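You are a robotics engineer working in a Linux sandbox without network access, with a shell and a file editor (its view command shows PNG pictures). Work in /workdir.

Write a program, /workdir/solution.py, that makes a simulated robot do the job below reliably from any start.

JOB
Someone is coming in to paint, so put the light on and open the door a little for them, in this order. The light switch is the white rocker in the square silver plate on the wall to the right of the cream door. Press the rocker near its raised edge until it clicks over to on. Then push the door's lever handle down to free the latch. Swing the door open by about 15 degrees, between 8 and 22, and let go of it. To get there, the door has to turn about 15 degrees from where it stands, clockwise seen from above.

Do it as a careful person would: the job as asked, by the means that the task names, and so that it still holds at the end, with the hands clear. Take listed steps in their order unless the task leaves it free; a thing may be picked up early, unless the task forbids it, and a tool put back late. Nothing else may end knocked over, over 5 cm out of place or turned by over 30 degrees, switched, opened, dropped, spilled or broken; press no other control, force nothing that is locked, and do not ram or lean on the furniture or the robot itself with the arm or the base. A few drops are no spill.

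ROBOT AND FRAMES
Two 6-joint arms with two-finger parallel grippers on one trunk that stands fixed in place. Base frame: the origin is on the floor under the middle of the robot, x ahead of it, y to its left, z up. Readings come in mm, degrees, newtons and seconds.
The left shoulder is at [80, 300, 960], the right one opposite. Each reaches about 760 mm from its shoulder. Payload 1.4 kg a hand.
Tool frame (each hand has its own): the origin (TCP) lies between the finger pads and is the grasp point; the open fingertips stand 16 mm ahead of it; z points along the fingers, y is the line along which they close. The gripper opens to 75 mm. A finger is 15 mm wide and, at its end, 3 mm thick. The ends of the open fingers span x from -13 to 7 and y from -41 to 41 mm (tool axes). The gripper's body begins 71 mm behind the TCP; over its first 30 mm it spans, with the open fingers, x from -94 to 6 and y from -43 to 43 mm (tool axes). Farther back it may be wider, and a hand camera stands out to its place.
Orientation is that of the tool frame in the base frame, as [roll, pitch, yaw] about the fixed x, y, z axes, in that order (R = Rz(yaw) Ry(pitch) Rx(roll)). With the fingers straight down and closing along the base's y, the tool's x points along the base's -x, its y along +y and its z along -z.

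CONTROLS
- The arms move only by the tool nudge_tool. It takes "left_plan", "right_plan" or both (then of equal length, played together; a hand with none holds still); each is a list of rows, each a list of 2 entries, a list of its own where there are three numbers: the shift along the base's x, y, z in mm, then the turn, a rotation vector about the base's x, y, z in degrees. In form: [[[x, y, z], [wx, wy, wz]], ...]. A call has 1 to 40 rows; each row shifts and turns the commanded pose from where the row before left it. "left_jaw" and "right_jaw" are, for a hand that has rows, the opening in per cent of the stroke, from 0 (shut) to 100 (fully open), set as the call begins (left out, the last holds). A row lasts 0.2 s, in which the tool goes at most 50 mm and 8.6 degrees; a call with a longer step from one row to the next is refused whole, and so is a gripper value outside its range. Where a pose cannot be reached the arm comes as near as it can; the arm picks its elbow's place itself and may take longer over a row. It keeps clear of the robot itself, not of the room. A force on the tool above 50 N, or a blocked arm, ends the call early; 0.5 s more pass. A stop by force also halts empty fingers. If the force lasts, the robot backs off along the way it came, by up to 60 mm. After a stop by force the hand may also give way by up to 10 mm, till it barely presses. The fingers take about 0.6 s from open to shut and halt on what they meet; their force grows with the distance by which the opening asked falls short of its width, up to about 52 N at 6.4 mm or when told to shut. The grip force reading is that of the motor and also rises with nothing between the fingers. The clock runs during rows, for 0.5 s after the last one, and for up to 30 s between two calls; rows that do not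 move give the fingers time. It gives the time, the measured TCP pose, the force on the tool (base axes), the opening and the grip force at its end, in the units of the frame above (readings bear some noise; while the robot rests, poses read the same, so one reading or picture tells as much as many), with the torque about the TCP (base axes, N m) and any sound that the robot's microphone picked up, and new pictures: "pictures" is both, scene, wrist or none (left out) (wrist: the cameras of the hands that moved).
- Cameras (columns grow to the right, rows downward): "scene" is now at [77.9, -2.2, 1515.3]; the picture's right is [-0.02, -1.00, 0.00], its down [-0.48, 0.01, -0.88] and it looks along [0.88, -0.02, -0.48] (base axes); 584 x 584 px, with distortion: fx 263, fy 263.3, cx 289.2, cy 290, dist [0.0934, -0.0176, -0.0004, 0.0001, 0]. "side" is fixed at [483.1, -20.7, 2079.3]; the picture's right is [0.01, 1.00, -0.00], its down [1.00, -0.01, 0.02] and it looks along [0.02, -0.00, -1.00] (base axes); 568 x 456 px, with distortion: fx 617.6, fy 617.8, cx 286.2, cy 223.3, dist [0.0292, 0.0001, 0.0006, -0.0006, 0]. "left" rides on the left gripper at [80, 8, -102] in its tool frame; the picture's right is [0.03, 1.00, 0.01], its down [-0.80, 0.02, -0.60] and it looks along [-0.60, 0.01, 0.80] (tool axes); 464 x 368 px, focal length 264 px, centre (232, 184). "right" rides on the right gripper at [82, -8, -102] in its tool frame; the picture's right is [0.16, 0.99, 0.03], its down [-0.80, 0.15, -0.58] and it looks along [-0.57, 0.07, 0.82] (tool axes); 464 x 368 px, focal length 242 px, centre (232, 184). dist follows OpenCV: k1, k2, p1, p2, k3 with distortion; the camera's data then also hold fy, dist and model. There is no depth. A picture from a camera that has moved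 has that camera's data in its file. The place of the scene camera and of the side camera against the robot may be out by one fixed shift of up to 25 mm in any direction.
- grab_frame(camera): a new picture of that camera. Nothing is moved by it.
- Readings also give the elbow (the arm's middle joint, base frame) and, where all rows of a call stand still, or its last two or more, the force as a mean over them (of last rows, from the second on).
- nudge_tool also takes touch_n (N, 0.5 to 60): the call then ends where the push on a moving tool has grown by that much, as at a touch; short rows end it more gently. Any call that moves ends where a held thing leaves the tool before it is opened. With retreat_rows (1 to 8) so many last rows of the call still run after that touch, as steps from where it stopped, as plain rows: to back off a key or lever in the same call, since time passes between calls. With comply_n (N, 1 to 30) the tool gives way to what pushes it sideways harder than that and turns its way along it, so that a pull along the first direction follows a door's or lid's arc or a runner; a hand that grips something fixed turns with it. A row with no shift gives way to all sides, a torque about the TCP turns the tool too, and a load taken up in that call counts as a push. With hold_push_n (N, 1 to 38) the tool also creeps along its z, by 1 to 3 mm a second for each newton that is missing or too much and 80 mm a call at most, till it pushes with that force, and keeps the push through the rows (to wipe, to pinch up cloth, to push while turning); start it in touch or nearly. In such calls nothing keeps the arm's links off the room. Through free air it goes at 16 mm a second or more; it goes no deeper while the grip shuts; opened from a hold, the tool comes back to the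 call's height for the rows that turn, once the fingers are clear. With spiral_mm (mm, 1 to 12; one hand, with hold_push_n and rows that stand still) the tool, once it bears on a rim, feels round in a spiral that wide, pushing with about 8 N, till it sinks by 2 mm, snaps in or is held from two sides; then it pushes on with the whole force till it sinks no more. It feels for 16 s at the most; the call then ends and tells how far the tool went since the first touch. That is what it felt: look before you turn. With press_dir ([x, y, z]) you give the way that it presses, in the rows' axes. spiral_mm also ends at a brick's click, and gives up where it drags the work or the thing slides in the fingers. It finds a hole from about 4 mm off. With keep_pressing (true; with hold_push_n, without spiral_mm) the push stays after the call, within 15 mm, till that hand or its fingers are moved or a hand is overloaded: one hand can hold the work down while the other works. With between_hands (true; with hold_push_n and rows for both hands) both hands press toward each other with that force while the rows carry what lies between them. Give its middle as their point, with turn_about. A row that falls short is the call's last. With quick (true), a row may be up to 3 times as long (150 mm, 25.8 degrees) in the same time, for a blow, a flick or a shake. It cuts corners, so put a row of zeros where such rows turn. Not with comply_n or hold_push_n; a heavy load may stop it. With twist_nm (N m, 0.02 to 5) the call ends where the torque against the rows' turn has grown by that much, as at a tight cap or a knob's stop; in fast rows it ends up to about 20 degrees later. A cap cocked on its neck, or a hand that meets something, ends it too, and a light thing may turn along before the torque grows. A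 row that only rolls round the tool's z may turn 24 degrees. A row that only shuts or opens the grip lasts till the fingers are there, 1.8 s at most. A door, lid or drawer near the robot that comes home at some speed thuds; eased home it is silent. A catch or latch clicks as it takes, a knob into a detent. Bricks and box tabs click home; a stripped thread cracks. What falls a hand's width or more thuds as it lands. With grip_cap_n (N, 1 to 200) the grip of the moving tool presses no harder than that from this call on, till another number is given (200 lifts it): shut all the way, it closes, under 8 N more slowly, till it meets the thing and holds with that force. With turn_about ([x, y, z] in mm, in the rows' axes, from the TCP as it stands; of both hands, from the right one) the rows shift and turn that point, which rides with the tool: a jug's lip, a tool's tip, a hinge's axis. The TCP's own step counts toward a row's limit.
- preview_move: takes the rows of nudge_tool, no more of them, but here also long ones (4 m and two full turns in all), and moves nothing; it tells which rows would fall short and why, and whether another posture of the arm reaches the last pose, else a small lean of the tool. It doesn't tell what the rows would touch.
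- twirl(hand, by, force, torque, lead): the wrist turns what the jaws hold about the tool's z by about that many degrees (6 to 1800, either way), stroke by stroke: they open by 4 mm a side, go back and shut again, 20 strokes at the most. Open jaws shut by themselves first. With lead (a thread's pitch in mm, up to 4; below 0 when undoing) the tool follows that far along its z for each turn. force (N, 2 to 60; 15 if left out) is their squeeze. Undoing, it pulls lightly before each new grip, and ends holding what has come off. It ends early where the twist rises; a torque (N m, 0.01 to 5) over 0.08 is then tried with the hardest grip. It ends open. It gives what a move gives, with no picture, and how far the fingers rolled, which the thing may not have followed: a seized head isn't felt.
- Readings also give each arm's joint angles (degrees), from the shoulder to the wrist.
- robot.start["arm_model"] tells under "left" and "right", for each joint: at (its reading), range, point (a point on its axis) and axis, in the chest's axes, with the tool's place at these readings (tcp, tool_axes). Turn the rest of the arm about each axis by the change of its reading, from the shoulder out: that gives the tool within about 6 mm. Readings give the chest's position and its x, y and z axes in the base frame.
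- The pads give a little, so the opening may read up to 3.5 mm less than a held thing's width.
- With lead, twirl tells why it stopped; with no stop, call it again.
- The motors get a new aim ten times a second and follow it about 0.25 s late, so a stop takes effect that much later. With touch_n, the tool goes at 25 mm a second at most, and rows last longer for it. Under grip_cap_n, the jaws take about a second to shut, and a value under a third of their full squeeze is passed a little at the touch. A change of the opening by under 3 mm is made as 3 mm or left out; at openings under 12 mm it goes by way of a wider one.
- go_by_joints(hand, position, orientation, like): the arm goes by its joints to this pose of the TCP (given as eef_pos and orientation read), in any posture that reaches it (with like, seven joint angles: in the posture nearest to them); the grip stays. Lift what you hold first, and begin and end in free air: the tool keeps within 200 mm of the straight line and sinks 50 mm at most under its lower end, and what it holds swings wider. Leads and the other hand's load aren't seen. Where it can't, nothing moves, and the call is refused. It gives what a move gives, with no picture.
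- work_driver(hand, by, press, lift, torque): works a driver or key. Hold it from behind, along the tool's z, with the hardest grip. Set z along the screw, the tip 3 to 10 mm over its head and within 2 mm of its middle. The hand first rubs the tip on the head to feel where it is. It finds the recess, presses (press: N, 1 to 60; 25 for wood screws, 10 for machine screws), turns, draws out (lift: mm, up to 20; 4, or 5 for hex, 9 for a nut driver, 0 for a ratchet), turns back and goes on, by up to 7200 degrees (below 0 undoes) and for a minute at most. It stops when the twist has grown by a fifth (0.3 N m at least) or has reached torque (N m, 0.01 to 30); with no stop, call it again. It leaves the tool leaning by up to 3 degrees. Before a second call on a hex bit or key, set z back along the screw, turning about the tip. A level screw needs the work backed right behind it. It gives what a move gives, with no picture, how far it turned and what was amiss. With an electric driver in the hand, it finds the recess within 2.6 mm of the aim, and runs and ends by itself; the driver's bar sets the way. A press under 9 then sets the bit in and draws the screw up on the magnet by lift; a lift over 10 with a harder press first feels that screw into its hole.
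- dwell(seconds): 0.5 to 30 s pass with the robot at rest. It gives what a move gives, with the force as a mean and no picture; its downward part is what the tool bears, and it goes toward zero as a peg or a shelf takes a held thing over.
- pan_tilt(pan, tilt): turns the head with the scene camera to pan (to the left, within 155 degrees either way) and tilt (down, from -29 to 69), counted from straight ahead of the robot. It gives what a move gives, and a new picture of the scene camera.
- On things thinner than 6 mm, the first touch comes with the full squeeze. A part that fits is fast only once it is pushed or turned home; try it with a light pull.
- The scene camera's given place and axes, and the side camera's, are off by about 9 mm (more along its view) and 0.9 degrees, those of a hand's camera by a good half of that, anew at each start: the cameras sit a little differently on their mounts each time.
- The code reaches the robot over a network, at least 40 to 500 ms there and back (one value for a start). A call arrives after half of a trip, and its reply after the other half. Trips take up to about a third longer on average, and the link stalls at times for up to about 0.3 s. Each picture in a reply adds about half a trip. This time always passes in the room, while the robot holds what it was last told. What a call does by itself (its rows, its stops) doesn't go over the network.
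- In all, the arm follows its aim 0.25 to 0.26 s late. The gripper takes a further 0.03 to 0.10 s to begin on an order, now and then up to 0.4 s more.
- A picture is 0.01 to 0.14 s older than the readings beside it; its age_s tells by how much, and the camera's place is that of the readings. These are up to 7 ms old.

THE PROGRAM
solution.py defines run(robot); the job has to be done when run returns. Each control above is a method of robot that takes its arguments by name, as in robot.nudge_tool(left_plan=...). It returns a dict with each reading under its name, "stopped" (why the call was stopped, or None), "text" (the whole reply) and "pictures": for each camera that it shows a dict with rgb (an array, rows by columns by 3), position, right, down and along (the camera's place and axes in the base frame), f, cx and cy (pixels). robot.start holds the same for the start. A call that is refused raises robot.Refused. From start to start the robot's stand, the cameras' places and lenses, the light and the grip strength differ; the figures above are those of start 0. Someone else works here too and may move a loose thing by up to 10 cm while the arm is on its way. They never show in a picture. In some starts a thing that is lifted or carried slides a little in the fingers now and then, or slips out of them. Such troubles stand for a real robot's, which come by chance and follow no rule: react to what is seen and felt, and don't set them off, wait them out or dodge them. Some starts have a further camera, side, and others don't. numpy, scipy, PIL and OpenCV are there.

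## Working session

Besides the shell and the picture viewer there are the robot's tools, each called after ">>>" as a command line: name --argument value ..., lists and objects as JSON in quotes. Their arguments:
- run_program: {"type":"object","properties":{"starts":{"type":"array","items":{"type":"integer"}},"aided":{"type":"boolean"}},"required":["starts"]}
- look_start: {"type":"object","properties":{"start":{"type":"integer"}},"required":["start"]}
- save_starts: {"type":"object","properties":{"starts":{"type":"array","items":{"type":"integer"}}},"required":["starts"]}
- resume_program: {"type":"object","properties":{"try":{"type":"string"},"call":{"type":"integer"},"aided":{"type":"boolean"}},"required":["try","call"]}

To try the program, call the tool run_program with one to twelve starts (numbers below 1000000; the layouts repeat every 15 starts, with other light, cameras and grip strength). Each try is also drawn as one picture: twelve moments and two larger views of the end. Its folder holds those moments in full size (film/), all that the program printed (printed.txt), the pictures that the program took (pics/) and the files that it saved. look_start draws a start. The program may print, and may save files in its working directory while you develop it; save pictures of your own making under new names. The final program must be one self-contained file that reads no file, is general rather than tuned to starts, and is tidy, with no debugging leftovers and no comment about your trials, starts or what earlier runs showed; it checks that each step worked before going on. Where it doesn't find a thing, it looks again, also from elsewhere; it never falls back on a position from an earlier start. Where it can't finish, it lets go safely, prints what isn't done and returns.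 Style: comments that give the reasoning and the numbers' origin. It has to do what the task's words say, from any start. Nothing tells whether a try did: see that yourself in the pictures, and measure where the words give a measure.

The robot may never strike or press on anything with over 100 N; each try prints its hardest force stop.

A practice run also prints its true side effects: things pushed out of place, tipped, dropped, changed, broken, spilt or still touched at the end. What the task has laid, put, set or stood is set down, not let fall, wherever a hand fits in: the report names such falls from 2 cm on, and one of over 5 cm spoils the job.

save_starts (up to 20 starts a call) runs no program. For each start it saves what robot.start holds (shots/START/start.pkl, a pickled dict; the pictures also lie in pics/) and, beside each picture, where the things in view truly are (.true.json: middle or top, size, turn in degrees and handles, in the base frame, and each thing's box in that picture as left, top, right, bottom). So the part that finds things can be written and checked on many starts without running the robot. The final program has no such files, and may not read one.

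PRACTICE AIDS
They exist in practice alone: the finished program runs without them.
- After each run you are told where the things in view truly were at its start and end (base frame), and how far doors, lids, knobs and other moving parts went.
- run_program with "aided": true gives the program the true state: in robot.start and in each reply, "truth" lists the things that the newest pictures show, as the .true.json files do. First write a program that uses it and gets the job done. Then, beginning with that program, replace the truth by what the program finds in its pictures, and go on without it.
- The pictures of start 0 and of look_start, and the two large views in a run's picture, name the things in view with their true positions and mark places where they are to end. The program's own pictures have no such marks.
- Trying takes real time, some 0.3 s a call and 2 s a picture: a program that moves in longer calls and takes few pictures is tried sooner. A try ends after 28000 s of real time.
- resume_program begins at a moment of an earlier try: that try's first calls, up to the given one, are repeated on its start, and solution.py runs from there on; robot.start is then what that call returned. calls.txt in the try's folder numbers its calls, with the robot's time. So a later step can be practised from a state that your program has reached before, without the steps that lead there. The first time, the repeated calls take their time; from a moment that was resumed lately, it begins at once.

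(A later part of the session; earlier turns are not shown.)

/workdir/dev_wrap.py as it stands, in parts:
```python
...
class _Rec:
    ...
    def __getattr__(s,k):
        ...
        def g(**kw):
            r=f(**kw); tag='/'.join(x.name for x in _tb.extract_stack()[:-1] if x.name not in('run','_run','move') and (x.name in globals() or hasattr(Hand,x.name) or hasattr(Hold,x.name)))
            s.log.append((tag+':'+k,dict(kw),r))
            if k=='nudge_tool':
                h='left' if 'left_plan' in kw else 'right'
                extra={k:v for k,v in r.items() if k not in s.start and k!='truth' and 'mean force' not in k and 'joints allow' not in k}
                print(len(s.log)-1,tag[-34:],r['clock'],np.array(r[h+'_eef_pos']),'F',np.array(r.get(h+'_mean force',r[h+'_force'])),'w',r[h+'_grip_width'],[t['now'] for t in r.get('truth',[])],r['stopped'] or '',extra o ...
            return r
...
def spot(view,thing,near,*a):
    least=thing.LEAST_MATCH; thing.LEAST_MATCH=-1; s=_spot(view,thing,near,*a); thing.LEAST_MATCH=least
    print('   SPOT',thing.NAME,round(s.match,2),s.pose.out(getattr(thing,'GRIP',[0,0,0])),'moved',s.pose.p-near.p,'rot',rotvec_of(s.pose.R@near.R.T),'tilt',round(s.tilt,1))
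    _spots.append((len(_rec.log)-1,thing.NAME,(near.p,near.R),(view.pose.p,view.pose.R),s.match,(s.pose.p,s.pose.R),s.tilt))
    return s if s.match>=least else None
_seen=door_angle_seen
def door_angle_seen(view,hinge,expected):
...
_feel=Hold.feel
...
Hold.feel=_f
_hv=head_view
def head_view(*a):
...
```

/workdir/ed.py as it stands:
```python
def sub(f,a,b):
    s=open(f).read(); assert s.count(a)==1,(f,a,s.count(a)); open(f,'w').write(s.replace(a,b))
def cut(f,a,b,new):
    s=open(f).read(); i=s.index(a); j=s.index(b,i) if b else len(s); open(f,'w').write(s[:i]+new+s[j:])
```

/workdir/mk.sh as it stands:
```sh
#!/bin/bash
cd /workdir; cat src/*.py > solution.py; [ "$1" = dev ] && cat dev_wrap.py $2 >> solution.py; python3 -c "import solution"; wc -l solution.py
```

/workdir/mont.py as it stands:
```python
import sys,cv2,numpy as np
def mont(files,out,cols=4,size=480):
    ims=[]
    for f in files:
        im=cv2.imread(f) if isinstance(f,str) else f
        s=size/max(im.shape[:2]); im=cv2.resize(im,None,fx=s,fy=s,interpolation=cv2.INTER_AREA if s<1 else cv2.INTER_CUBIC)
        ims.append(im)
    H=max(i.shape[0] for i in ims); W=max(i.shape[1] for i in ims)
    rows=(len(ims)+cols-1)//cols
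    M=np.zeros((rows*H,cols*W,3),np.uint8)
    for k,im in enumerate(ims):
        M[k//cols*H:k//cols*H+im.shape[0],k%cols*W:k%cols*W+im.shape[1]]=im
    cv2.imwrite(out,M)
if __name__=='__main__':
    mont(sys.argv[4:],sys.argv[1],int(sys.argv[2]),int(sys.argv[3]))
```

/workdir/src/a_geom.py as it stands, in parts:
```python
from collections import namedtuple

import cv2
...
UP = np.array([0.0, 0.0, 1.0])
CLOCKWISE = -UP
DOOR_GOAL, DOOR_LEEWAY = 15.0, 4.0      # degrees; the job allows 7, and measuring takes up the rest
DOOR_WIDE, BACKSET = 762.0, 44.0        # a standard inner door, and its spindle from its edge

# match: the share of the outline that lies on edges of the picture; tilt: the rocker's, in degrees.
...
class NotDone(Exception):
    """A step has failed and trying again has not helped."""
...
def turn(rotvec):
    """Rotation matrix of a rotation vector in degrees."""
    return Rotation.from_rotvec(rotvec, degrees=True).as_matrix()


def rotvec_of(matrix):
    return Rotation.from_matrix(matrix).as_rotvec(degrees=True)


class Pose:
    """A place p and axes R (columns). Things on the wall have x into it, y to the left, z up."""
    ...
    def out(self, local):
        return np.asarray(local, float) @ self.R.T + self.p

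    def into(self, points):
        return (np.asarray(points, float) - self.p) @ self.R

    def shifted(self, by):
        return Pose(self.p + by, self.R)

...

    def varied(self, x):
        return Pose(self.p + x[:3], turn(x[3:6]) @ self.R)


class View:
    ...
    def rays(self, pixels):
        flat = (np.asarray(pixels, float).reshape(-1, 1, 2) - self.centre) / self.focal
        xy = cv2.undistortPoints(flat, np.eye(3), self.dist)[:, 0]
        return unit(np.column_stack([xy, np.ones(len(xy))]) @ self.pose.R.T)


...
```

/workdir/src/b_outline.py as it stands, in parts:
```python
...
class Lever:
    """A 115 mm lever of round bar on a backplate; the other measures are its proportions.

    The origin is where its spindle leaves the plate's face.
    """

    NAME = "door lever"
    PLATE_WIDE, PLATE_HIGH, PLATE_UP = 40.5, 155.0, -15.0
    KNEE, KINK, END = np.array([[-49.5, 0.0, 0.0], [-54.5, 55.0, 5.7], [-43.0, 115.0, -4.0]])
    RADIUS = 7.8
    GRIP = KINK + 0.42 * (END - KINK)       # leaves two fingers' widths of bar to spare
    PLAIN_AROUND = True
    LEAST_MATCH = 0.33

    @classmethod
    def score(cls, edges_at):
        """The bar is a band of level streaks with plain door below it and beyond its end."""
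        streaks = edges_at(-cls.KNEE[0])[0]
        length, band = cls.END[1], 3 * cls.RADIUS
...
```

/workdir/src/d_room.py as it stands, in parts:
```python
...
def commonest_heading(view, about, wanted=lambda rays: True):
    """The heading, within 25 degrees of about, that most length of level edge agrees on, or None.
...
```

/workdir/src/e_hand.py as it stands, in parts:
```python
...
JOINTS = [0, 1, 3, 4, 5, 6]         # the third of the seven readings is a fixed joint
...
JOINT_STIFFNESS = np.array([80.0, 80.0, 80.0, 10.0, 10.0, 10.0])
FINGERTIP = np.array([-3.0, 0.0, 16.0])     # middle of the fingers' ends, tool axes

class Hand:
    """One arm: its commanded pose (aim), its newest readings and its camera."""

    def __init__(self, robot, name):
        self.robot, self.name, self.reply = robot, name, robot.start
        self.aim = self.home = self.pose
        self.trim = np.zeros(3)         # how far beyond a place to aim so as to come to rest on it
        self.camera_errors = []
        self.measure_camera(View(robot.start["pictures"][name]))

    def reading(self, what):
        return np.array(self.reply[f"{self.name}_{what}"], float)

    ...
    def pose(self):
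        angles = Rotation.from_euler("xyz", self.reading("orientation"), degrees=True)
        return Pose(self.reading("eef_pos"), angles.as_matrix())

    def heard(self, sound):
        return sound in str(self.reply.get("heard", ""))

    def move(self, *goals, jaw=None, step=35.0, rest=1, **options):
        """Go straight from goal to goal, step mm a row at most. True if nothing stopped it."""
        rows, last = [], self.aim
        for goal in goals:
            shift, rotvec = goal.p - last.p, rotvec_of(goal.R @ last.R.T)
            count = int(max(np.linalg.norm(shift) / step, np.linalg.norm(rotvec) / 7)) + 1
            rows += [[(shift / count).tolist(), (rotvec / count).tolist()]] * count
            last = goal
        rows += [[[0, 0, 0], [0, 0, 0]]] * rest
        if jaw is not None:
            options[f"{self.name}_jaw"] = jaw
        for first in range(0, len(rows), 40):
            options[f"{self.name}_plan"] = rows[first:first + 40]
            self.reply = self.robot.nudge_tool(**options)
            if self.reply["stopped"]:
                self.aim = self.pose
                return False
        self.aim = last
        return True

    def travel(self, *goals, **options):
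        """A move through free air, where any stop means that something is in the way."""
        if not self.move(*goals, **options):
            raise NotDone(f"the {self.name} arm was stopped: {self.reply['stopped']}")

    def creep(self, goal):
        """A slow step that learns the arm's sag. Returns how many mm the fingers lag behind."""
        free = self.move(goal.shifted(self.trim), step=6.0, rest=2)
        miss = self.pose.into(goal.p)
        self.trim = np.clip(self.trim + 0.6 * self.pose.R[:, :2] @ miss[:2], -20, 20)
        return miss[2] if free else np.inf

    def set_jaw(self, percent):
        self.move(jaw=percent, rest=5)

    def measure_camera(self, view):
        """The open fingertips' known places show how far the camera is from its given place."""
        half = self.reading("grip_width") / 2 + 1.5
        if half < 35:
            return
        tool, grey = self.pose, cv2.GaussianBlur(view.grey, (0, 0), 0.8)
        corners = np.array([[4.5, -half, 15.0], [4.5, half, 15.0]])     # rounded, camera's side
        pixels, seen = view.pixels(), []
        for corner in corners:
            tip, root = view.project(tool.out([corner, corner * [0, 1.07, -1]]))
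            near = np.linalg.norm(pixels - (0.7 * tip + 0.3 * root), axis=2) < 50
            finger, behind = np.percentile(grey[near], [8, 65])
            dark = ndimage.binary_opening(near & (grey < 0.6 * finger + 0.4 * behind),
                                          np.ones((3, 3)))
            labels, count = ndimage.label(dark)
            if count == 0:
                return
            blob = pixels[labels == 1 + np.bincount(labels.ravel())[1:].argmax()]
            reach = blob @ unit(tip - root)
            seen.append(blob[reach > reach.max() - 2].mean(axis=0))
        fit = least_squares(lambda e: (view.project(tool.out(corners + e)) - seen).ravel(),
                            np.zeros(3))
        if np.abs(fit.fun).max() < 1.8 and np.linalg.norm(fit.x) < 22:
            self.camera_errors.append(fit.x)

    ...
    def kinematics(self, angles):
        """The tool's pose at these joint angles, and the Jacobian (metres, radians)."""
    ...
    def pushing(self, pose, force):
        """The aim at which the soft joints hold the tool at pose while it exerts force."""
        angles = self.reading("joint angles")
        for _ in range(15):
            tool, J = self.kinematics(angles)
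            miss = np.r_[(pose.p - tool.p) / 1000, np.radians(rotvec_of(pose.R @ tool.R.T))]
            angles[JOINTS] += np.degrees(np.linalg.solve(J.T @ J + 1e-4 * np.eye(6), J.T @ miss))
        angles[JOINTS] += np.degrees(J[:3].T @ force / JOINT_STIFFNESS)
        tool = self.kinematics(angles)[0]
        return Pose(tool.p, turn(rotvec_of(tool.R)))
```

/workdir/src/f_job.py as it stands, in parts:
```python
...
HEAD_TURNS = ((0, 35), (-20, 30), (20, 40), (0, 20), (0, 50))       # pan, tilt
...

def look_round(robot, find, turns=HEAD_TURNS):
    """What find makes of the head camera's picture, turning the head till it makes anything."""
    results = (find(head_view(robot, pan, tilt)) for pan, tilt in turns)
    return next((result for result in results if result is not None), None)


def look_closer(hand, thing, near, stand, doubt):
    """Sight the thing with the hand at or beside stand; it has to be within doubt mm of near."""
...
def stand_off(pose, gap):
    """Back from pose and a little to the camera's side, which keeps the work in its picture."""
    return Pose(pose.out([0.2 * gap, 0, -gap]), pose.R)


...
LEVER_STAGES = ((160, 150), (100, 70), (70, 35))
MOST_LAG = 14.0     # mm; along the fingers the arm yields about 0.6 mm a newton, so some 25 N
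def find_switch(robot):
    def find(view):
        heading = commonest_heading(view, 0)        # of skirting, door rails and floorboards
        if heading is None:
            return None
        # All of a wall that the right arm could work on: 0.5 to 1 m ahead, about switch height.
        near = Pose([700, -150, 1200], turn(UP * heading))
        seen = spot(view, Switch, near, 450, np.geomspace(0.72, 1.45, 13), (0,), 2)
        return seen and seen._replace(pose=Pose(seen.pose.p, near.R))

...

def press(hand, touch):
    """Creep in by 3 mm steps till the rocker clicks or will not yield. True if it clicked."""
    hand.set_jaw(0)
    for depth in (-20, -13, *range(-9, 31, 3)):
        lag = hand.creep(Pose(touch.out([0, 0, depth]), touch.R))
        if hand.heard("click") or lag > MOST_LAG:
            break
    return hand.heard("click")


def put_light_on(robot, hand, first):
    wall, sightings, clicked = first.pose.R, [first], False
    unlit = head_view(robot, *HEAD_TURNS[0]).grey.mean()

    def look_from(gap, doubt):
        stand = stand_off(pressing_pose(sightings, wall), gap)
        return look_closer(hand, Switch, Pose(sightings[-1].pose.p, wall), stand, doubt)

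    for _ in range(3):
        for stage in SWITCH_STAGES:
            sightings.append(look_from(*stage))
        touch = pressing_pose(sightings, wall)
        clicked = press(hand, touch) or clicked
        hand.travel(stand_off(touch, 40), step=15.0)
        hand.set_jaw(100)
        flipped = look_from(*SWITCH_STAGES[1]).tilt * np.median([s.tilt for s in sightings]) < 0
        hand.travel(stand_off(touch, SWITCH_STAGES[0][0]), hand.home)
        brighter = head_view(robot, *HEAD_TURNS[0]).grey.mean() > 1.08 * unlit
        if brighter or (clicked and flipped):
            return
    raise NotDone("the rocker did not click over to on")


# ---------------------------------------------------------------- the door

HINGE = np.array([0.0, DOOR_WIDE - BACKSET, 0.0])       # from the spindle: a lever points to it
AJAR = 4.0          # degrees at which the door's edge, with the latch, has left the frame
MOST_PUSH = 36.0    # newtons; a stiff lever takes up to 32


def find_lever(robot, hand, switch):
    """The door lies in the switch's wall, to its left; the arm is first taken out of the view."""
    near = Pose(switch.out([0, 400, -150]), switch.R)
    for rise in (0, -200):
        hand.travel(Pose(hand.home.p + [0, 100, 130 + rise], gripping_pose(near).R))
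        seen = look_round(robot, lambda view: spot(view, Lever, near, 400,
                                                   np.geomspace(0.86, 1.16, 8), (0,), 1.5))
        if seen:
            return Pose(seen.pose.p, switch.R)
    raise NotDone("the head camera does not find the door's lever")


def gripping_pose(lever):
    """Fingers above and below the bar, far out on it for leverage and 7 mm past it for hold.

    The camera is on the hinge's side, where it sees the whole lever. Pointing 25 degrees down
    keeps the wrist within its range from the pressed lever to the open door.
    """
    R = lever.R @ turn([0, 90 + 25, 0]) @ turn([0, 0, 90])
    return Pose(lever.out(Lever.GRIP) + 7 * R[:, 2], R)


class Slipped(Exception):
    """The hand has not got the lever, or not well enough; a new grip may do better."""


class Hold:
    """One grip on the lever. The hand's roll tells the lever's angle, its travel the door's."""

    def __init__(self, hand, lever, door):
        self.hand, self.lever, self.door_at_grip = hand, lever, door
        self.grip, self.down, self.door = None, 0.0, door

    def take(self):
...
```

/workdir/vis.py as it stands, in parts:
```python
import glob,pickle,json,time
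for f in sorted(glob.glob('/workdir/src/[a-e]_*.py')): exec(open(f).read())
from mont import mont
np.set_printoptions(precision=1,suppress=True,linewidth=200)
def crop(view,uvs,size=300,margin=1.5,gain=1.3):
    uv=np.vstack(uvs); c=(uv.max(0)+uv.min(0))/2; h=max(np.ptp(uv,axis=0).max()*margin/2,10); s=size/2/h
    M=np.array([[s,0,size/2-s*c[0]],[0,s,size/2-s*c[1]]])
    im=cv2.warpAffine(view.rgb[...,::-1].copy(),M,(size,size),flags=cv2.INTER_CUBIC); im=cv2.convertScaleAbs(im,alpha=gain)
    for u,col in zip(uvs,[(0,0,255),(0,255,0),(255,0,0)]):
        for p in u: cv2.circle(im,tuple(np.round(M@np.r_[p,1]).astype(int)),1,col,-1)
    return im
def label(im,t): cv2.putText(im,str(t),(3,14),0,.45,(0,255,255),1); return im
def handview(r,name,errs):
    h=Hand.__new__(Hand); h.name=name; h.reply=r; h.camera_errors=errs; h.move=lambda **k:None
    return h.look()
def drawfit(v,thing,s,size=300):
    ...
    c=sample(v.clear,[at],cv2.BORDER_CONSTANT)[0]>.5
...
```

```bash
cd /workdir && grep -h "stopped in row 2 (right" runs/005_start6/printed.txt; cat > an6.py <<'E'
from vis import *
import sys
class Rb: pass
for run in sys.argv[1:]:
    log=pickle.load(open(f'runs/{run}/log.pkl','rb'))
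    rb=Rb(); rb.start=log[0][2]; h=Hand(rb,'left'); aim=h.pose; print(run)
    for i,(t,k,r) in enumerate(log):
        if 'left_plan' not in k: continue
        before=h.pose; rows=k['left_plan']
        if r['stopped']: rows=rows[:int(r['stopped'].split('row ')[1].split()[0])]
        for s,w in rows: aim=Pose(aim.p+s,turn(w)@aim.R)
        q0=h.reading('joint angles'); h.reply=r; pose=h.pose
        q=h.reading('joint angles'); qa=q.copy()
        for _ in range(40):
            tool,J=h.kinematics(qa); miss=np.r_[(aim.p-tool.p)/1000,np.radians(rotvec_of(aim.R@tool.R.T))]
            qa[JOINTS]+=np.degrees(np.linalg.solve(J.T@J+1e-4*np.eye(6),J.T@miss))
        if 'bear' in t or r['stopped']:
            print(i,'lag',(aim.p-pose.p),round(np.linalg.norm(aim.p-pose.p)),round(np.linalg.norm(rotvec_of(aim.R@pose.R.T))),'q',q[JOINTS],'dq',(qa-q)[JOINTS],'pitch',round(np.degrees(-np.arcsin(pose.R[2,2]))),r['truth'][1]['now'],'STOP' if r['stopped'] else '','REACH' if any('reach' in x for x in r) else '')
        if r['stopped']: print('    dq from before',(qa-q0)[JOINTS],np.linalg.norm(aim.p-before.p),len(rows),len(k['left_plan'])); aim=pose
        if any('reach' in x for x in r): print(r['text'][-400:]); break
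print(rb.start['arm_model']['left'])
E
python3 an6.py 005_start5 005_start1 005_start6
```

```text
18 put_light_on/press/creep 34.1 [ 633.9 -287.2 1181.3] F [-0.2  0.8  0.9] w 0.0 [7.0, -0.0, 0.0] stopped in row 2 (right hand): the force on the tool passed its limit at 50 N (the readings are from after the stop); the commanded pose is now the measured one {'heard': 'click', 'stops so far': '1, the hardest at 50 N', 'stopped in row 2 (right hand)': 'the force on the tool passed its limit at 50 N (the readings are from after the stop); the commanded pose is now the measured one'}
005_start5
38 lag [ -9.9   0.3 -33.3] 35 6 q [  4.2  31.5  90.3  -6.8  99.1 -82.5] dq [-0.   1.2  1.3  3.3 -0.4 -0.6] pitch 25 -0.0  
39 lag [-21.4  -0.3 -65.4] 69 11 q [  4.3  31.5  90.3  -6.5  99.1 -82.2] dq [-0.   2.6  2.1  6.6 -1.1  1. ] pitch 25 -0.0  
40 lag [-35.7  -2.  -95.6] 102 17 q [  4.4  31.6  90.3  -6.3  99.  -82.1] dq [ 0.   3.9  2.9 10.1 -1.6  2. ] pitch 25 0.0  
41 lag [ -52.3   -2.8 -122.6] 133 22 q [  4.4  31.8  90.2  -5.9  98.8 -81.6] dq [ 0.1  5.1  3.8 13.5 -2.   2.2] pitch 26 0.5  
42 lag [ -71.7   -4.9 -148.4] 165 28 q [  4.3  31.8  90.3  -5.7  98.  -80.2] dq [ 0.3  6.7  4.5 17.2 -2.3  2.1] pitch 26 2.1  
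43 lag [ -92.1   -8.1 -168.9] 193 33 q [  4.1  32.2  89.9  -4.4  97.2 -77.6] dq [ 0.6  7.7  5.6 19.6 -3.3  1.5] pitch 27 4.9  
44 lag [-114.6  -15.1 -182.4] 216 38 q [  3.8  33.   89.3  -2.9  96.1 -74.2] dq [ 1.3  8.8  6.1 22.6 -4.2  1.5] pitch 29 8.7  
45 lag [-143.8  -27.6 -221.2] 265 48 q [  3.6  32.3  89.8  -6.1  95.6 -71.9] dq [ 1.9 11.8  5.4 30.  -6.9  3.1] pitch 26 11.0 STOP 
    dq from before [ 1.7 11.1  5.9 26.8 -7.4  5.4] 251.7360282792526 7 7
66 lag [ -0.8   2.8 -13.3] 14 0 q [  3.5  37.   75.9  11.4  98.2 -82.4] dq [-0.4  0.5  2.3 -2.5 -0.6 -0.4] pitch 34 -0.0  
67 lag [-12.1   2.  -41.7] 43 5 q [  3.5  40.3  66.7  23.9  98.1 -81.9] dq [-0.5  0.9  4.9 -1.3 -1.5  0.4] pitch 40 0.0  
68 lag [-23.4   0.8 -63.4] 68 8 q [  3.4  45.8  53.4  38.8  97.5 -80.9] dq [-0.4  1.1  7.6 -0.5 -1.6  0.5] pitch 47 1.0  
69 lag [-32.2  -0.7 -70.3] 77 12 q [  3.3  57.   31.   57.4  97.  -76.8] dq [-0.5 -0.4 11.8  0.1 -2.6 -2.1] pitch 55 8.4  
70 lag [-36.8  -8.6 -86.6] 94 19 q [  3.3  64.7  15.6  67.5  96.9 -75.5] dq [-0.3  5.   4.3  9.1 -4.5  1.1] pitch 57 11.5  REACH
right_ft_torque: [0.02, -0.02, -0.01]
right_grip_width: 74.8
right_grasp_force: 0.1
right_joint angles: [0.3, 26.5, 0.0, 93.0, 59.8, 90.2, -0.1]
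right_elbow: [198.0, -299.0, 1196.0]
left joints allow a turn about the tool's z of: [40.0, 0.0]
chest position: [-0.3, -0.0, 960.1]
chest axes: [[1.0, 0.0, 0.0004], [0.0, 1.0, 0.0002], [-0.0004, -0.0002, 1.0]]
head pan, tilt: [10.0, 55.0]
stops so far: 1
005_start1
39 lag [ -7.2   2.6 -29.7] 31 5 q [ 18.9  31.3  87.5  -2.6 105.  -83.1] dq [-0.2  1.2  0.7  3.3 -0.7  0.7] pitch 25 0.0  
40 lag [-17.3   4.6 -60.1] 63 11 q [ 18.9  31.3  87.4  -2.  104.8 -82.8] dq [-0.1  2.5  1.6  6.5 -1.2  1. ] pitch 26 0.3  
41 lag [-29.9   7.4 -87.8] 93 16 q [ 19.   31.5  87.1  -1.1 104.2 -81.5] dq [-0.2  3.7  2.5  9.6 -1.5  0.6] pitch 26 1.8  
42 lag [ -45.2    9.  -112.5] 122 21 q [ 18.9  31.8  86.4   0.2 103.4 -79.2] dq [-0.   5.   3.5 12.7 -2.   0.4] pitch 28 4.5  
43 lag [ -63.8    8.6 -136.2] 151 27 q [ 18.6  32.2  85.8   1.5 102.1 -75.6] dq [ 0.5  6.4  4.1 15.9 -2.8 -0.3] pitch 29 8.7  
44 lag [ -83.9    5.1 -155.1] 176 32 q [ 18.5  32.9  85.    2.9 101.3 -71.1] dq [ 0.9  7.5  4.9 18.6 -4.9 -0.6] pitch 30 14.0  
45 lag [-104.9    0.1 -167.6] 198 36 q [ 18.2  34.1  83.7   4.8  99.7 -65.2] dq [ 1.8  8.4  5.7 20.5 -6.4 -1.3] pitch 32 21.1  
46 lag [-127.6  -10.6 -175. ] 217 39 q [ 18.   35.7  81.9   6.9  97.4 -58.6] dq [ 3.   9.2  6.4 21.9 -8.8 -1.4] pitch 34 29.3  
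47 lag [-154.9  -32.5 -200.4] 255 47 q [ 17.8  35.9  80.9   5.1  97.9 -51.1] dq [  4.4  11.5   5.9  26.2 -14.9  -1.7] pitch 32 36.9 STOP 
    dq from before [  4.2  11.7   4.9  24.4 -14.4   5.8] 246.62161862539213 7 7
66 lag [ -1.4   9.7 -14.4] 17 1 q [ 18.5  35.3  74.7  15.4 103.8 -82.4] dq [-1.2 -0.3  3.1 -2.2 -1.5 -0.4] pitch 34 0.4  
67 lag [-12.2  11.3 -40.9] 44 6 q [ 18.4  37.8  67.9  24.4 102.9 -81.8] dq [-1.1  0.6  4.3  0.8 -1.6 -0.3] pitch 39 0.6  
68 lag [-24.6  13.4 -62.6] 69 10 q [ 18.1  41.5  58.8  34.9 101.5 -80.2] dq [-1.   1.1  6.6  2.3 -1.8 -0.8] pitch 44 2.2  
69 lag [-36.   14.2 -74.9] 84 13 q [ 17.7  48.1  45.2  48.   99.4 -76.8] dq [-0.8  0.4 10.2  2.4 -2.  -2.2] pitch 50 7.9  
70 lag [-43.7  12.8 -78.3] 91 16 q [ 17.4  61.9  19.   66.8  96.7 -72. ] dq [-0.7 -2.8 18.1  0.2 -2.7 -3.3] pitch 57 19.8  
71 lag [ -54.1   -0.8 -101.8] 115 24 q [ 17.2  62.8  17.1  68.   96.2 -71.5] dq [-0.2  8.2  0.8 13.8 -6.5  1.3] pitch 57 21.1  REACH

right_ft_torque: [0.01, -0.02, -0.03]
right_grip_width: 74.9
right_grasp_force: 0.0
right_joint angles: [0.0, 26.0, 0.0, 93.7, 59.6, 90.4, -0.5]
right_elbow: [196.0, -300.0, 1197.2]
left joints allow a turn about the tool's z of: [0.0, 0.0]
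chest position: [-0.3, -0.3, 960.0]
chest axes: [[1.0, 0.0, 0.0003], [0.0, 1.0, 0.0001], [-0.0003, -0.0001, 1.0]]
head pan, tilt: [25.0, 44.9]
stops so far: 1
005_start6
40 lag [ -6.4   2.8 -26.3] 27 5 q [ 17.6  21.9 101.7  -7.8 105.7 -81.2] dq [-0.4  1.   0.5  3.5 -0.8  0.2] pitch 25 -0.0  
41 lag [-17.1   4.5 -54.3] 57 10 q [ 17.6  21.9 101.5  -7.2 105.5 -81. ] dq [-0.3  2.3  1.2  7.  -1.2  1. ] pitch 25 0.0  
42 lag [-29.9   5.9 -80.5] 86 16 q [ 17.5  22.  101.4  -6.7 105.  -80. ] dq [-0.2  3.4  2.1 10.4 -1.7  0.8] pitch 26 1.1  
43 lag [ -44.5    8.7 -102.6] 112 21 q [ 17.5  22.3 101.1  -5.8 104.5 -77.6] dq [-0.2  4.4  3.  13.3 -2.4  0.2] pitch 27 4.0  
44 lag [ -61.9    7.7 -125.2] 140 26 q [ 17.3  22.7 100.6  -4.8 103.8 -74.2] dq [ 0.2  5.7  3.9 16.3 -3.5 -0.2] pitch 28 8.0  
45 lag [ -81.1    4.8 -142.9] 164 31 q [ 17.3  23.4  99.8  -3.4 103.4 -69.3] dq [ 0.6  6.7  4.8 18.8 -5.4 -1. ] pitch 29 13.7  
46 lag [-100.3   -1.3 -150.9] 181 35 q [ 17.2  24.7  98.8  -1.7 102.6 -63.5] dq [ 1.3  7.3  5.3 20.9 -7.4 -1.2] pitch 31 20.4  
47 lag [-120.1  -10.2 -162.6] 202 39 q [ 17.2  25.9  97.8  -0.3 101.6 -56.7] dq [  2.3   8.7   5.5  22.5 -10.1  -1.6] pitch 33 28.3  
48 lag [-143.8  -29.3 -184.5] 236 46 q [ 17.2  26.1  97.   -2.2 102.5 -49.6] dq [  3.6  10.6   5.3  26.6 -15.6  -1.2] pitch 30 34.3 STOP 
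    dq from before [  3.6  10.8   4.5  24.7 -14.7   5.9] 228.59310250467894 7 7
67 lag [ -1.2   6.1 -13.2] 15 1 q [ 16.5  22.8  93.4   7.8 104.8 -80.3] dq [-1.   0.1  2.6 -2.2 -1.6 -1. ] pitch 33 0.0  
68 lag [-12.3   7.6 -36.5] 39 6 q [ 16.5  24.9  87.2  17.  104.5 -78.7] dq [-1.   0.6  3.8  0.8 -2.2 -1.1] pitch 37 1.4  
69 lag [-24.6   8.2 -55.4] 61 10 q [ 16.4  27.6  80.6  25.7 104.1 -76.1] dq [-1.   1.4  4.7  3.7 -2.9 -1.7] pitch 42 4.8  
70 lag [-36.    8.4 -67.4] 77 14 q [ 16.1  31.6  72.5  35.6 102.6 -72.5] dq [-0.7  1.8  6.1  4.8 -3.  -2.3] pitch 48 10.7  
71 lag [-46.8   7.4 -74.7] 88 16 q [ 15.6  37.1  62.2  46.3  99.6 -67.9] dq [-0.3  2.2  7.6  5.6 -3.  -2.8] pitch 55 19.9  
72 lag [-54.1   1.7 -77.2] 94 18 q [ 15.   44.5  49.5  57.7  95.1 -63.5] dq [ 0.4  2.5  8.6  5.6 -3.3 -2.4] pitch 61 32.6  
73 lag [-51.4 -16.6 -87.5] 103 18 q [ 14.7  54.8  29.7  73.7  92.6 -61.8] dq [ 0.9  2.9 11.5  1.8 -6.9  0.4] pitch 68 40.0  
74 lag [-45.1 -31.6 -98. ] 112 22 q [ 14.4  61.   16.5  82.6  92.  -62.2] dq [ 1.3  2.5 16.8  0.1 -9.9  2.8] pitch 70 40.0  REACH
que: [0.02, -0.05, 0.0]
right_grip_width: 74.5
right_grasp_force: 0.0
right_joint angles: [-0.2, 26.1, 0.0, 94.0, 59.3, 89.1, 0.1]
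right_elbow: [195.8, -300.0, 1197.1]
left joints allow a turn about the tool's z of: [50.0, 0.0]
chest position: [-0.6, -0.2, 960.0]
chest axes: [[1.0, 0.0, 0.0006], [0.0, 1.0, 0.0], [-0.0006, 0.0, 1.0]]
head pan, tilt: [25.1, 45.0]
stops so far: 2, the hardest at 50 N
{'at': [0.3, 26.5, 0.0, 92.77, 61.46, 90.32, -0.35], 'range': [[-148.0, 173.0], [-88.0, 118.0], [0.0, 0.0], [2.0, 175.0], [-88.0, 88.0], [2.0, 178.0], [-118.0, 118.0]], 'point': [[60.0, 300.0, -40.9], [80.0, 299.9, 0.0], [80.0, 299.9, 0.0], [197.8, 299.3, 236.3], [440.9, 298.0, 168.8], [479.4, 297.8, 94.3], [439.5, 298.2, 59.5]], 'axis': [[0.0, 0.0, -1.0], [0.0052, 1.0, 0.0], [0.0, 0.0, 0.0], [0.0052, 1.0, 0.0], [0.0052, 1.0, 0.0], [0.9999, -0.0052, -0.0128], [0.0128, -0.0057, 0.9999]], 'slides': [False, False, False, False, False, False, False], 'tcp': [393.8, 299.5, -70.9], 'tool_axes': [[-0.9999, 0.0114, 0.0129], [0.0114, 0.9999, 0.0055], [-0.0128, 0.0057, -0.9999]]}
```

```bash
cd /workdir && python3 - <<'E'
from ed import *
import pickle
log=pickle.load(open('runs/005_start5/log.pkl','rb'))
print(log[70][2]['text'][:300]); print(log[70][1])
sub('src/a_geom.py','from collections import namedtuple\n','import re\nfrom collections import namedtuple\n')
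sub('src/a_geom.py','''CLOCKWISE = -UP
DOOR_GOAL, DOOR_LEEWAY = 15.0, 4.0      # degrees; the job allows 7, and measuring takes up the rest
DOOR_WIDE, BACKSET = 762.0, 44.0        # a standard inner door, and its spindle from its edge
''','')
open('src/d_room.py','w').write('''

def wall_axes(view):
    """The wall's axes, or None, from the heading that most length of level edge agrees on.

    Skirting, door rails and floorboards run along the wall, and lie far enough below eye level to
    tell their heading sharply.
    """
    grey = np.clip(view.grey * 130 / view.grey.mean(), 0, 255).astype(np.uint8)
    segments = cv2.createLineSegmentDetector().detect(grey)[0]
    if segments is None:
        return None
    a, b = view.rays(segments[:, 0, :2]), view.rays(segments[:, 0, 2:])
    normal = np.cross(a, b)
    length = np.linalg.norm(normal, axis=1)         # in radians of view
    heading = (np.degrees(np.arctan2(normal[:, 1], normal[:, 0])) + 90) % 180 - 90
    dip = np.degrees(np.arctan2(-(a + b)[:, 2], (a + b)[:, 0]))
    use = (np.abs(heading) < 25) & (dip > 30) & (dip < 82) & (length > 0.05)
    votes = np.exp(-0.5 * (heading[:, None] - heading) ** 2) * length * use
    best = votes[votes.sum(axis=1).argmax()]
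    return turn(UP * (best @ heading) / best.sum()) if best.sum() > 0.5 else None
''')
f='src/e_hand.py'
sub(f,"        self.trim = np.zeros(3)         # how far beyond a place to aim so as to come to rest on it\n","")
sub(f,'"""One arm: its commanded pose (aim), its newest readings and its camera."""','"""One arm, its readings and its camera. aim is where its command puts the unloaded tool."""')
cut(f,'    def move(self','    def measure_camera','''    def move(self, *goals, jaw=None, step=35.0, rest=1, **options):
        """Go straight from goal to goal, step mm a row at most. True if every row was run."""
        path = [self.aim]
        for goal in goals:
            last = path[-1]
            way = last.way_to(goal)
            count = int(max(np.linalg.norm(way[:3]) / step, np.linalg.norm(way[3:]) / 7)) + 1
            path += [last.varied(way * (k + 1) / count) for k in range(count)]
        path += path[-1:] * rest
        if jaw is not None:
            options[f"{self.name}_jaw"] = jaw
        for first in range(0, len(path) - 1, MOST_ROWS):
            part = path[first:first + MOST_ROWS + 1]
            options[f"{self.name}_plan"] = [a.way_to(b).reshape(2, 3).tolist()
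                                            for a, b in zip(part, part[1:])]
            self.reply = self.robot.nudge_tool(**options)
            short = re.search(r"out of reach.*?row (\\d+)", self.reply["text"])
            if self.reply["stopped"] or short:
                self.aim = self.pose if self.reply["stopped"] else part[int(short[1])]
                return False
            self.aim = part[-1]
        return True

    @property
    def hindrance(self):
        return self.reply["stopped"] or f"the {self.name} arm cannot reach its goal"

    def travel(self, *goals, **options):
        """A move through free air, where the tool is at its aim and nothing may stop it."""
        self.aim = self.pose
        if not self.move(*goals, **options):
            raise NotDone(self.hindrance)

    def creep(self, goal, depth):
        """A slow step to depth mm beyond goal. Returns by how many mm the fingers fall short.

        Most of the sideways miss is put down to sag and so made up for in the next step; all of
        it would make the sticking joints hunt.
        """
        goal = Pose(goal.out([0, 0, depth]), goal.R)
        if not self.move(goal, step=6.0, rest=2):
            return np.inf
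        miss = goal.into(self.pose.p)
        self.aim = Pose(goal.out(miss * [0.6, 0.6, 0]), goal.R)
        return -miss[2]

    def set_jaw(self, percent):
        self.move(jaw=percent, rest=5)

''')
sub(f,'FINGERTIP =','MOST_YIELD = 20.0       # degrees; a joint that lags by some 25 makes the arm stop as blocked\nMOST_ROWS = 40\nFINGERTIP =')
sub(f,'''            miss = np.r_[(pose.p - tool.p) / 1000, np.radians(rotvec_of(pose.R @ tool.R.T))]
''','''            miss = tool.way_to(pose) * np.repeat([1e-3, np.pi / 180], 3)
''')
sub(f,'''        angles[JOINTS] += np.degrees(J[:3].T @ force / JOINT_STIFFNESS)
''','''        yields = np.degrees(J[:3].T @ force / JOINT_STIFFNESS)
        angles[JOINTS] += yields / max(1, np.abs(yields).max() / MOST_YIELD)
''')
sub('src/a_geom.py','''    def varied(self, x):
        return Pose(self.p + x[:3], turn(x[3:6]) @ self.R)
''','''    def way_to(self, other):
        """The shift and the rotation vector that lead to the other pose."""
        return np.r_[other.p - self.p, rotvec_of(other.R @ self.R.T)]

    def varied(self, way):
        return Pose(self.p + way[:3], turn(way[3:6]) @ self.R)
''')
sub('src/b_outline.py',"GRIP = KINK + 0.42 * (END - KINK)       # leaves two fingers' widths of bar to spare","GRIP = KINK + 0.72 * (END - KINK)       # far out for leverage, with a finger's width to spare")
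f='src/f_job.py'
sub(f,'''        heading = commonest_heading(view, 0)        # of skirting, door rails and floorboards
        if heading is None:
''','''        wall = wall_axes(view)
        if wall is None:
''')
sub(f,'turn(UP * heading))','wall)')
sub(f,'def look_round(robot, find, turns=HEAD_TURNS):','def look_round(robot, find):')
sub(f,'for pan, tilt in turns)','for pan, tilt in HEAD_TURNS)')
cut(f,'def press(hand','def put_light_on','''def press(hand, touch):
    """Creep in till the rocker clicks or will not yield. True if it clicked.

    Short steps leave the arm little spring with which to run on when the rocker snaps over.
    """
    hand.set_jaw(0)
    for depth in (-20, -13, -9, *np.arange(-6, 30, 1.5)):
        if hand.creep(touch, depth) > MOST_LAG or hand.heard("click"):
            break
    return hand.heard("click")


''')
cut(f,'# ---------------------------------------------------------------- the door','','''# ---------------------------------------------------------------- the door
#
# Door angles are in degrees from shut, clockwise as seen from above, which is toward the robot.

DOOR_GOAL, DOOR_LEEWAY = 15.0, 4.0      # the job allows 7 degrees; the rest is for measuring errors
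# From the spindle: a lever points to the hinge, and sits 44 mm from the edge of a 762 mm door.
HINGE = np.array([0.0, 762.0 - 44.0, 0.0])
AJAR = 4.0          # the door's edge has come out by 50 mm, more than it is thick
PUSH_STEP, MOST_PUSH = 2.5, 32.0        # newtons; the stiffest levers take 32
FLEX = 0.8          # mm a newton by which the arm bends without its readings telling
NARROW = 62         # per cent open: 15 mm to spare on either side of the bar, yet clear of the door


class LostHold(Exception):
    """The hand has not got the lever, or not well enough; a new grip may do better."""


def gripping_pose(lever):
    """Fingers above and below the bar, with the TCP 7 mm past it for a safe hold.

    The camera is on the hinge's side, where it sees the whole lever. The steeper the fingers, the
    less a downward push loads the soft wrist; the arm's reach allows about 35 degrees.
    """
    R = lever.R @ turn([0, 90 + 35, 0]) @ turn([0, 0, 90])
    return Pose(lever.out(Lever.GRIP) + 7 * R[:, 2], R)


def find_lever(robot, hand, switch):
    """The door lies in the switch's wall, to its left; the arm is first taken out of the view."""
    near = Pose(switch.out([0, 400, -150]), switch.R)
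    for aside in ([0, 100, 130], [0, 200, 0]):
        hand.travel(Pose(hand.home.p + aside, gripping_pose(near).R))
        seen = look_round(robot, lambda view: spot(view, Lever, near, 400,
                                                   np.geomspace(0.86, 1.16, 8), (0,), 2))
        if seen:
            return Pose(seen.pose.p, switch.R)
    raise NotDone("the head camera does not find the door's lever")


class Door:
    """The door as one hand sees and feels it."""

    def __init__(self, hand, lever):
        self.hand = hand
        self.shut_lever = lever     # the lever's pose with the door shut
        self.grip = None            # the hand's pose on that lever, while it holds it
        self.angle = 0.0
        self.down = 0.0             # degrees by which the lever is pressed
        self.pulled = False

    def swung(self, pose, by):
        return pose.swung(self.shut_lever.out(HINGE), -UP * by)

    def swing_between(self, a, b):
        a, b = (complex(*(point - self.shut_lever.out(HINGE))[:2]) for point in (a, b))
        return np.angle(a / b, deg=True)

    @property
    def lever(self):
        return self.swung(self.shut_lever, self.angle)

    def look(self, gap, doubt):
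        """Place the lever anew. Once the door has been pulled, that also measures its angle."""
        stand = stand_off(gripping_pose(self.lever), gap)
        bar = look_closer(self.hand, Lever, self.lever, stand, doubt).pose.out(Lever.GRIP)
        if self.pulled:
            self.angle = self.swing_between(self.shut_lever.out(Lever.GRIP), bar)
        self.shut_lever = self.shut_lever.shifted(bar - self.lever.out(Lever.GRIP))

    def feel(self, push=0.0):
        """The door's and the lever's angle, from where the hand has got to."""
        if not 0.7 * Lever.RADIUS < self.hand.reading("grip_width") < 4 * Lever.RADIUS:
            raise LostHold("the lever is not between the fingers")
        self.angle = self.swing_between(self.grip.p, self.hand.pose.p)
        travel = np.linalg.norm(self.hand.pose.p - self.swung(self.grip, self.angle).p)
        self.down = np.degrees(max(travel - FLEX * push, 0) / Lever.GRIP[1])

    def take_lever(self):
        self.hand.set_jaw(100)
        for stage in LEVER_STAGES:
            self.look(*stage)
        self.hand.set_jaw(NARROW)
        for depth in (-50, -32, -16, 0):
            if self.hand.creep(gripping_pose(self.lever), depth) > MOST_LAG:
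                raise LostHold("the fingers met something on their way round the lever")
        self.hand.set_jaw(0)
        self.grip = self.swung(self.hand.pose, -self.angle)
        self.feel()

    def lead(self, *aims, step, push=0.0):
        if not self.hand.move(*aims, step=step, rest=2):
            raise LostHold(self.hand.hindrance)
        self.feel(push)

    def bear(self, push, twist, angle):
        """Push along the lever's arc and lead it by twist degrees; draw the door to that angle.

        Going from where the hand is lets the lever itself guide it round the spindle.
        """
        lever = self.swung(self.shut_lever, angle)
        pose = self.swung(self.hand.pose, angle - self.angle).swung(lever.p, -twist * lever.R[:, 0])
        along_arc = lever.R @ turn([-self.down, 0, 0]) @ -UP
        self.lead(self.hand.pushing(pose, push * along_arc), step=8.0, push=push)

    def unlatch(self):
        """Lever down to its stop, door just out of the frame, lever gently up again."""
        push, angle, at_stop = 0.0, self.angle, False
        while push < MOST_PUSH and not at_stop:
            push, before = push + PUSH_STEP, self.down
            self.bear(push, 4.5, angle)     # 0.8 N m at the wrist: all that 15 mm pads pass on
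            at_stop = self.down > 28 and self.down - before < 1.5       # levers go 30 to 45 degrees
        if self.down < 15:
            raise LostHold("the lever does not go down")
        self.pulled, angle = True, self.angle
        while self.angle < AJAR:
            angle += 0.6
            if angle - self.angle > 1.9:        # 20 mm at the lever; to pull more is to force it
                raise LostHold("the door does not come with the lever down")
            self.bear(push, 2.0, angle)
        while push > 0:
            push -= PUSH_STEP
            self.bear(push, 0.0, AJAR + 1)

    def swing(self):
        """Along the door's arc, slowly enough that it does not run on, then make up for the lag."""
        self.lead(self.swung(self.grip, self.angle), step=3.0)
        aim = DOOR_GOAL
        self.lead(*(self.swung(self.grip, a) for a in np.linspace(self.angle, aim, 5)), step=7.0)
        for _ in range(2):
            if abs(DOOR_GOAL - self.angle) > 1:
                aim += np.sign(DOOR_GOAL - self.angle)
                self.lead(self.swung(self.grip, aim), step=4.0)

    def let_go(self):
        """The lever is brought back to rest first, so that neither it nor the hand springs."""
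        if self.grip is not None:
            self.hand.move(self.swung(self.grip, self.angle), step=5.0)
        self.grip = None
        self.hand.set_jaw(NARROW)
        back_off(self.hand)

    def open(self):
        trouble = "it does not stay where it is put"
        for _ in range(4):
            try:
                self.take_lever()
                if self.angle < AJAR:
                    self.unlatch()
                self.swing()
            except LostHold as why:
                trouble = why
            finally:
                self.let_go()
            self.hand.set_jaw(100)
            self.look(*LEVER_STAGES[1])
            if abs(self.angle - DOOR_GOAL) < DOOR_LEEWAY:
                return
        raise NotDone(f"it stands at {self.angle:.0f} degrees; {trouble}")


def back_off(hand):
    hand.move(hand.aim.shifted(-80 * hand.pose.R[:, 2]), step=10.0)


def run(robot):
    right, left = Hand(robot, "right"), Hand(robot, "left")
    undone = "the light is not on and the door is not open"
    try:
        switch = find_switch(robot)
        put_light_on(robot, right, switch)
        undone = "the light is on, but the door is not open as asked"
        door = Door(left, find_lever(robot, left, switch.pose))
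        door.open()
        print(f"Done: the light is on and the door stands open by {door.angle:.0f} degrees.")
    except (NotDone, robot.Refused) as why:
        print(f"Not done: {undone} ({why}).")
''')
f='dev_wrap.py'
cut(f,'_seen=door_angle_seen','_hv=head_view','''_feel=Door.feel
def _f(s,*a):
    _feel(s,*a); h=s.hand; roll=-rotvec_of(h.pose.R@s.swung(s.grip,s.angle).R.T)@s.lever.R[:,0]
    print('   FEEL down %.1f door %.1f roll %.1f pitch %.0f lag %.0f'%(s.down,s.angle,roll,np.degrees(-np.arcsin(h.pose.R[2,2])),np.linalg.norm(h.pose.way_to(h.aim)[3:])))
    if not a: h.robot.grab_frame(camera='left')
Door.feel=_f
''')
sub(f,'hasattr(Hold,','hasattr(Door,')
E
cat > show.sh <<'E'
#!/bin/bash
for s in "$@"; do echo; echo == $s; sed -e "s/put_light_on\///; s/^\([0-9]*\) open\//\1 /; s/'stops so far': //" /workdir/runs/$s/printed.txt | awk '/find_lever/{p=1} p' | grep -v "look_closer\|HEAD" | awk '/FEEL/{printf " <dn %s door %s roll %s p %s lag %s>",$3,$5,$7,$9,$11; next}{printf "\n%s",$0}' | cut -c1-260; done
E
chmod +x show.sh; ./mk.sh dev
```

```text
clock: 135.8
left_eef_pos: [668.1, 327.5, 969.9]
left_orientation: [147.2, 2.0, 102.6]
left_force: [-4.1, -0.4, 14.4]
left_ft_torque: [-0.38, 0.32, 0.25]
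left_grip_width: 12.4
left_grasp_force: 53.2
left_joint angles: [3.3, 64.7, 0.0, 15.6, 67.5, 96.9, -75.5]
left_elbow: [318.0, 284.8, 1073.1]
left 
{'left_plan': [[[-2.520954249974276, -2.7267403235314873, -6.822679792767455], [-0.9529226878925482, 3.051417449473753, 1.1382460281386622]], [[-2.520954249974276, -2.7267403235314873, -6.822679792767455], [-0.9529226878925482, 3.051417449473753, 1.1382460281386622]], [[-2.520954249974276, -2.7267403235314873, -6.822679792767455], [-0.9529226878925482, 3.051417449473753, 1.1382460281386622]], [[0, 0, 0], [0, 0, 0]], [[0, 0, 0], [0, 0, 0]]]}
793 solution.py
```

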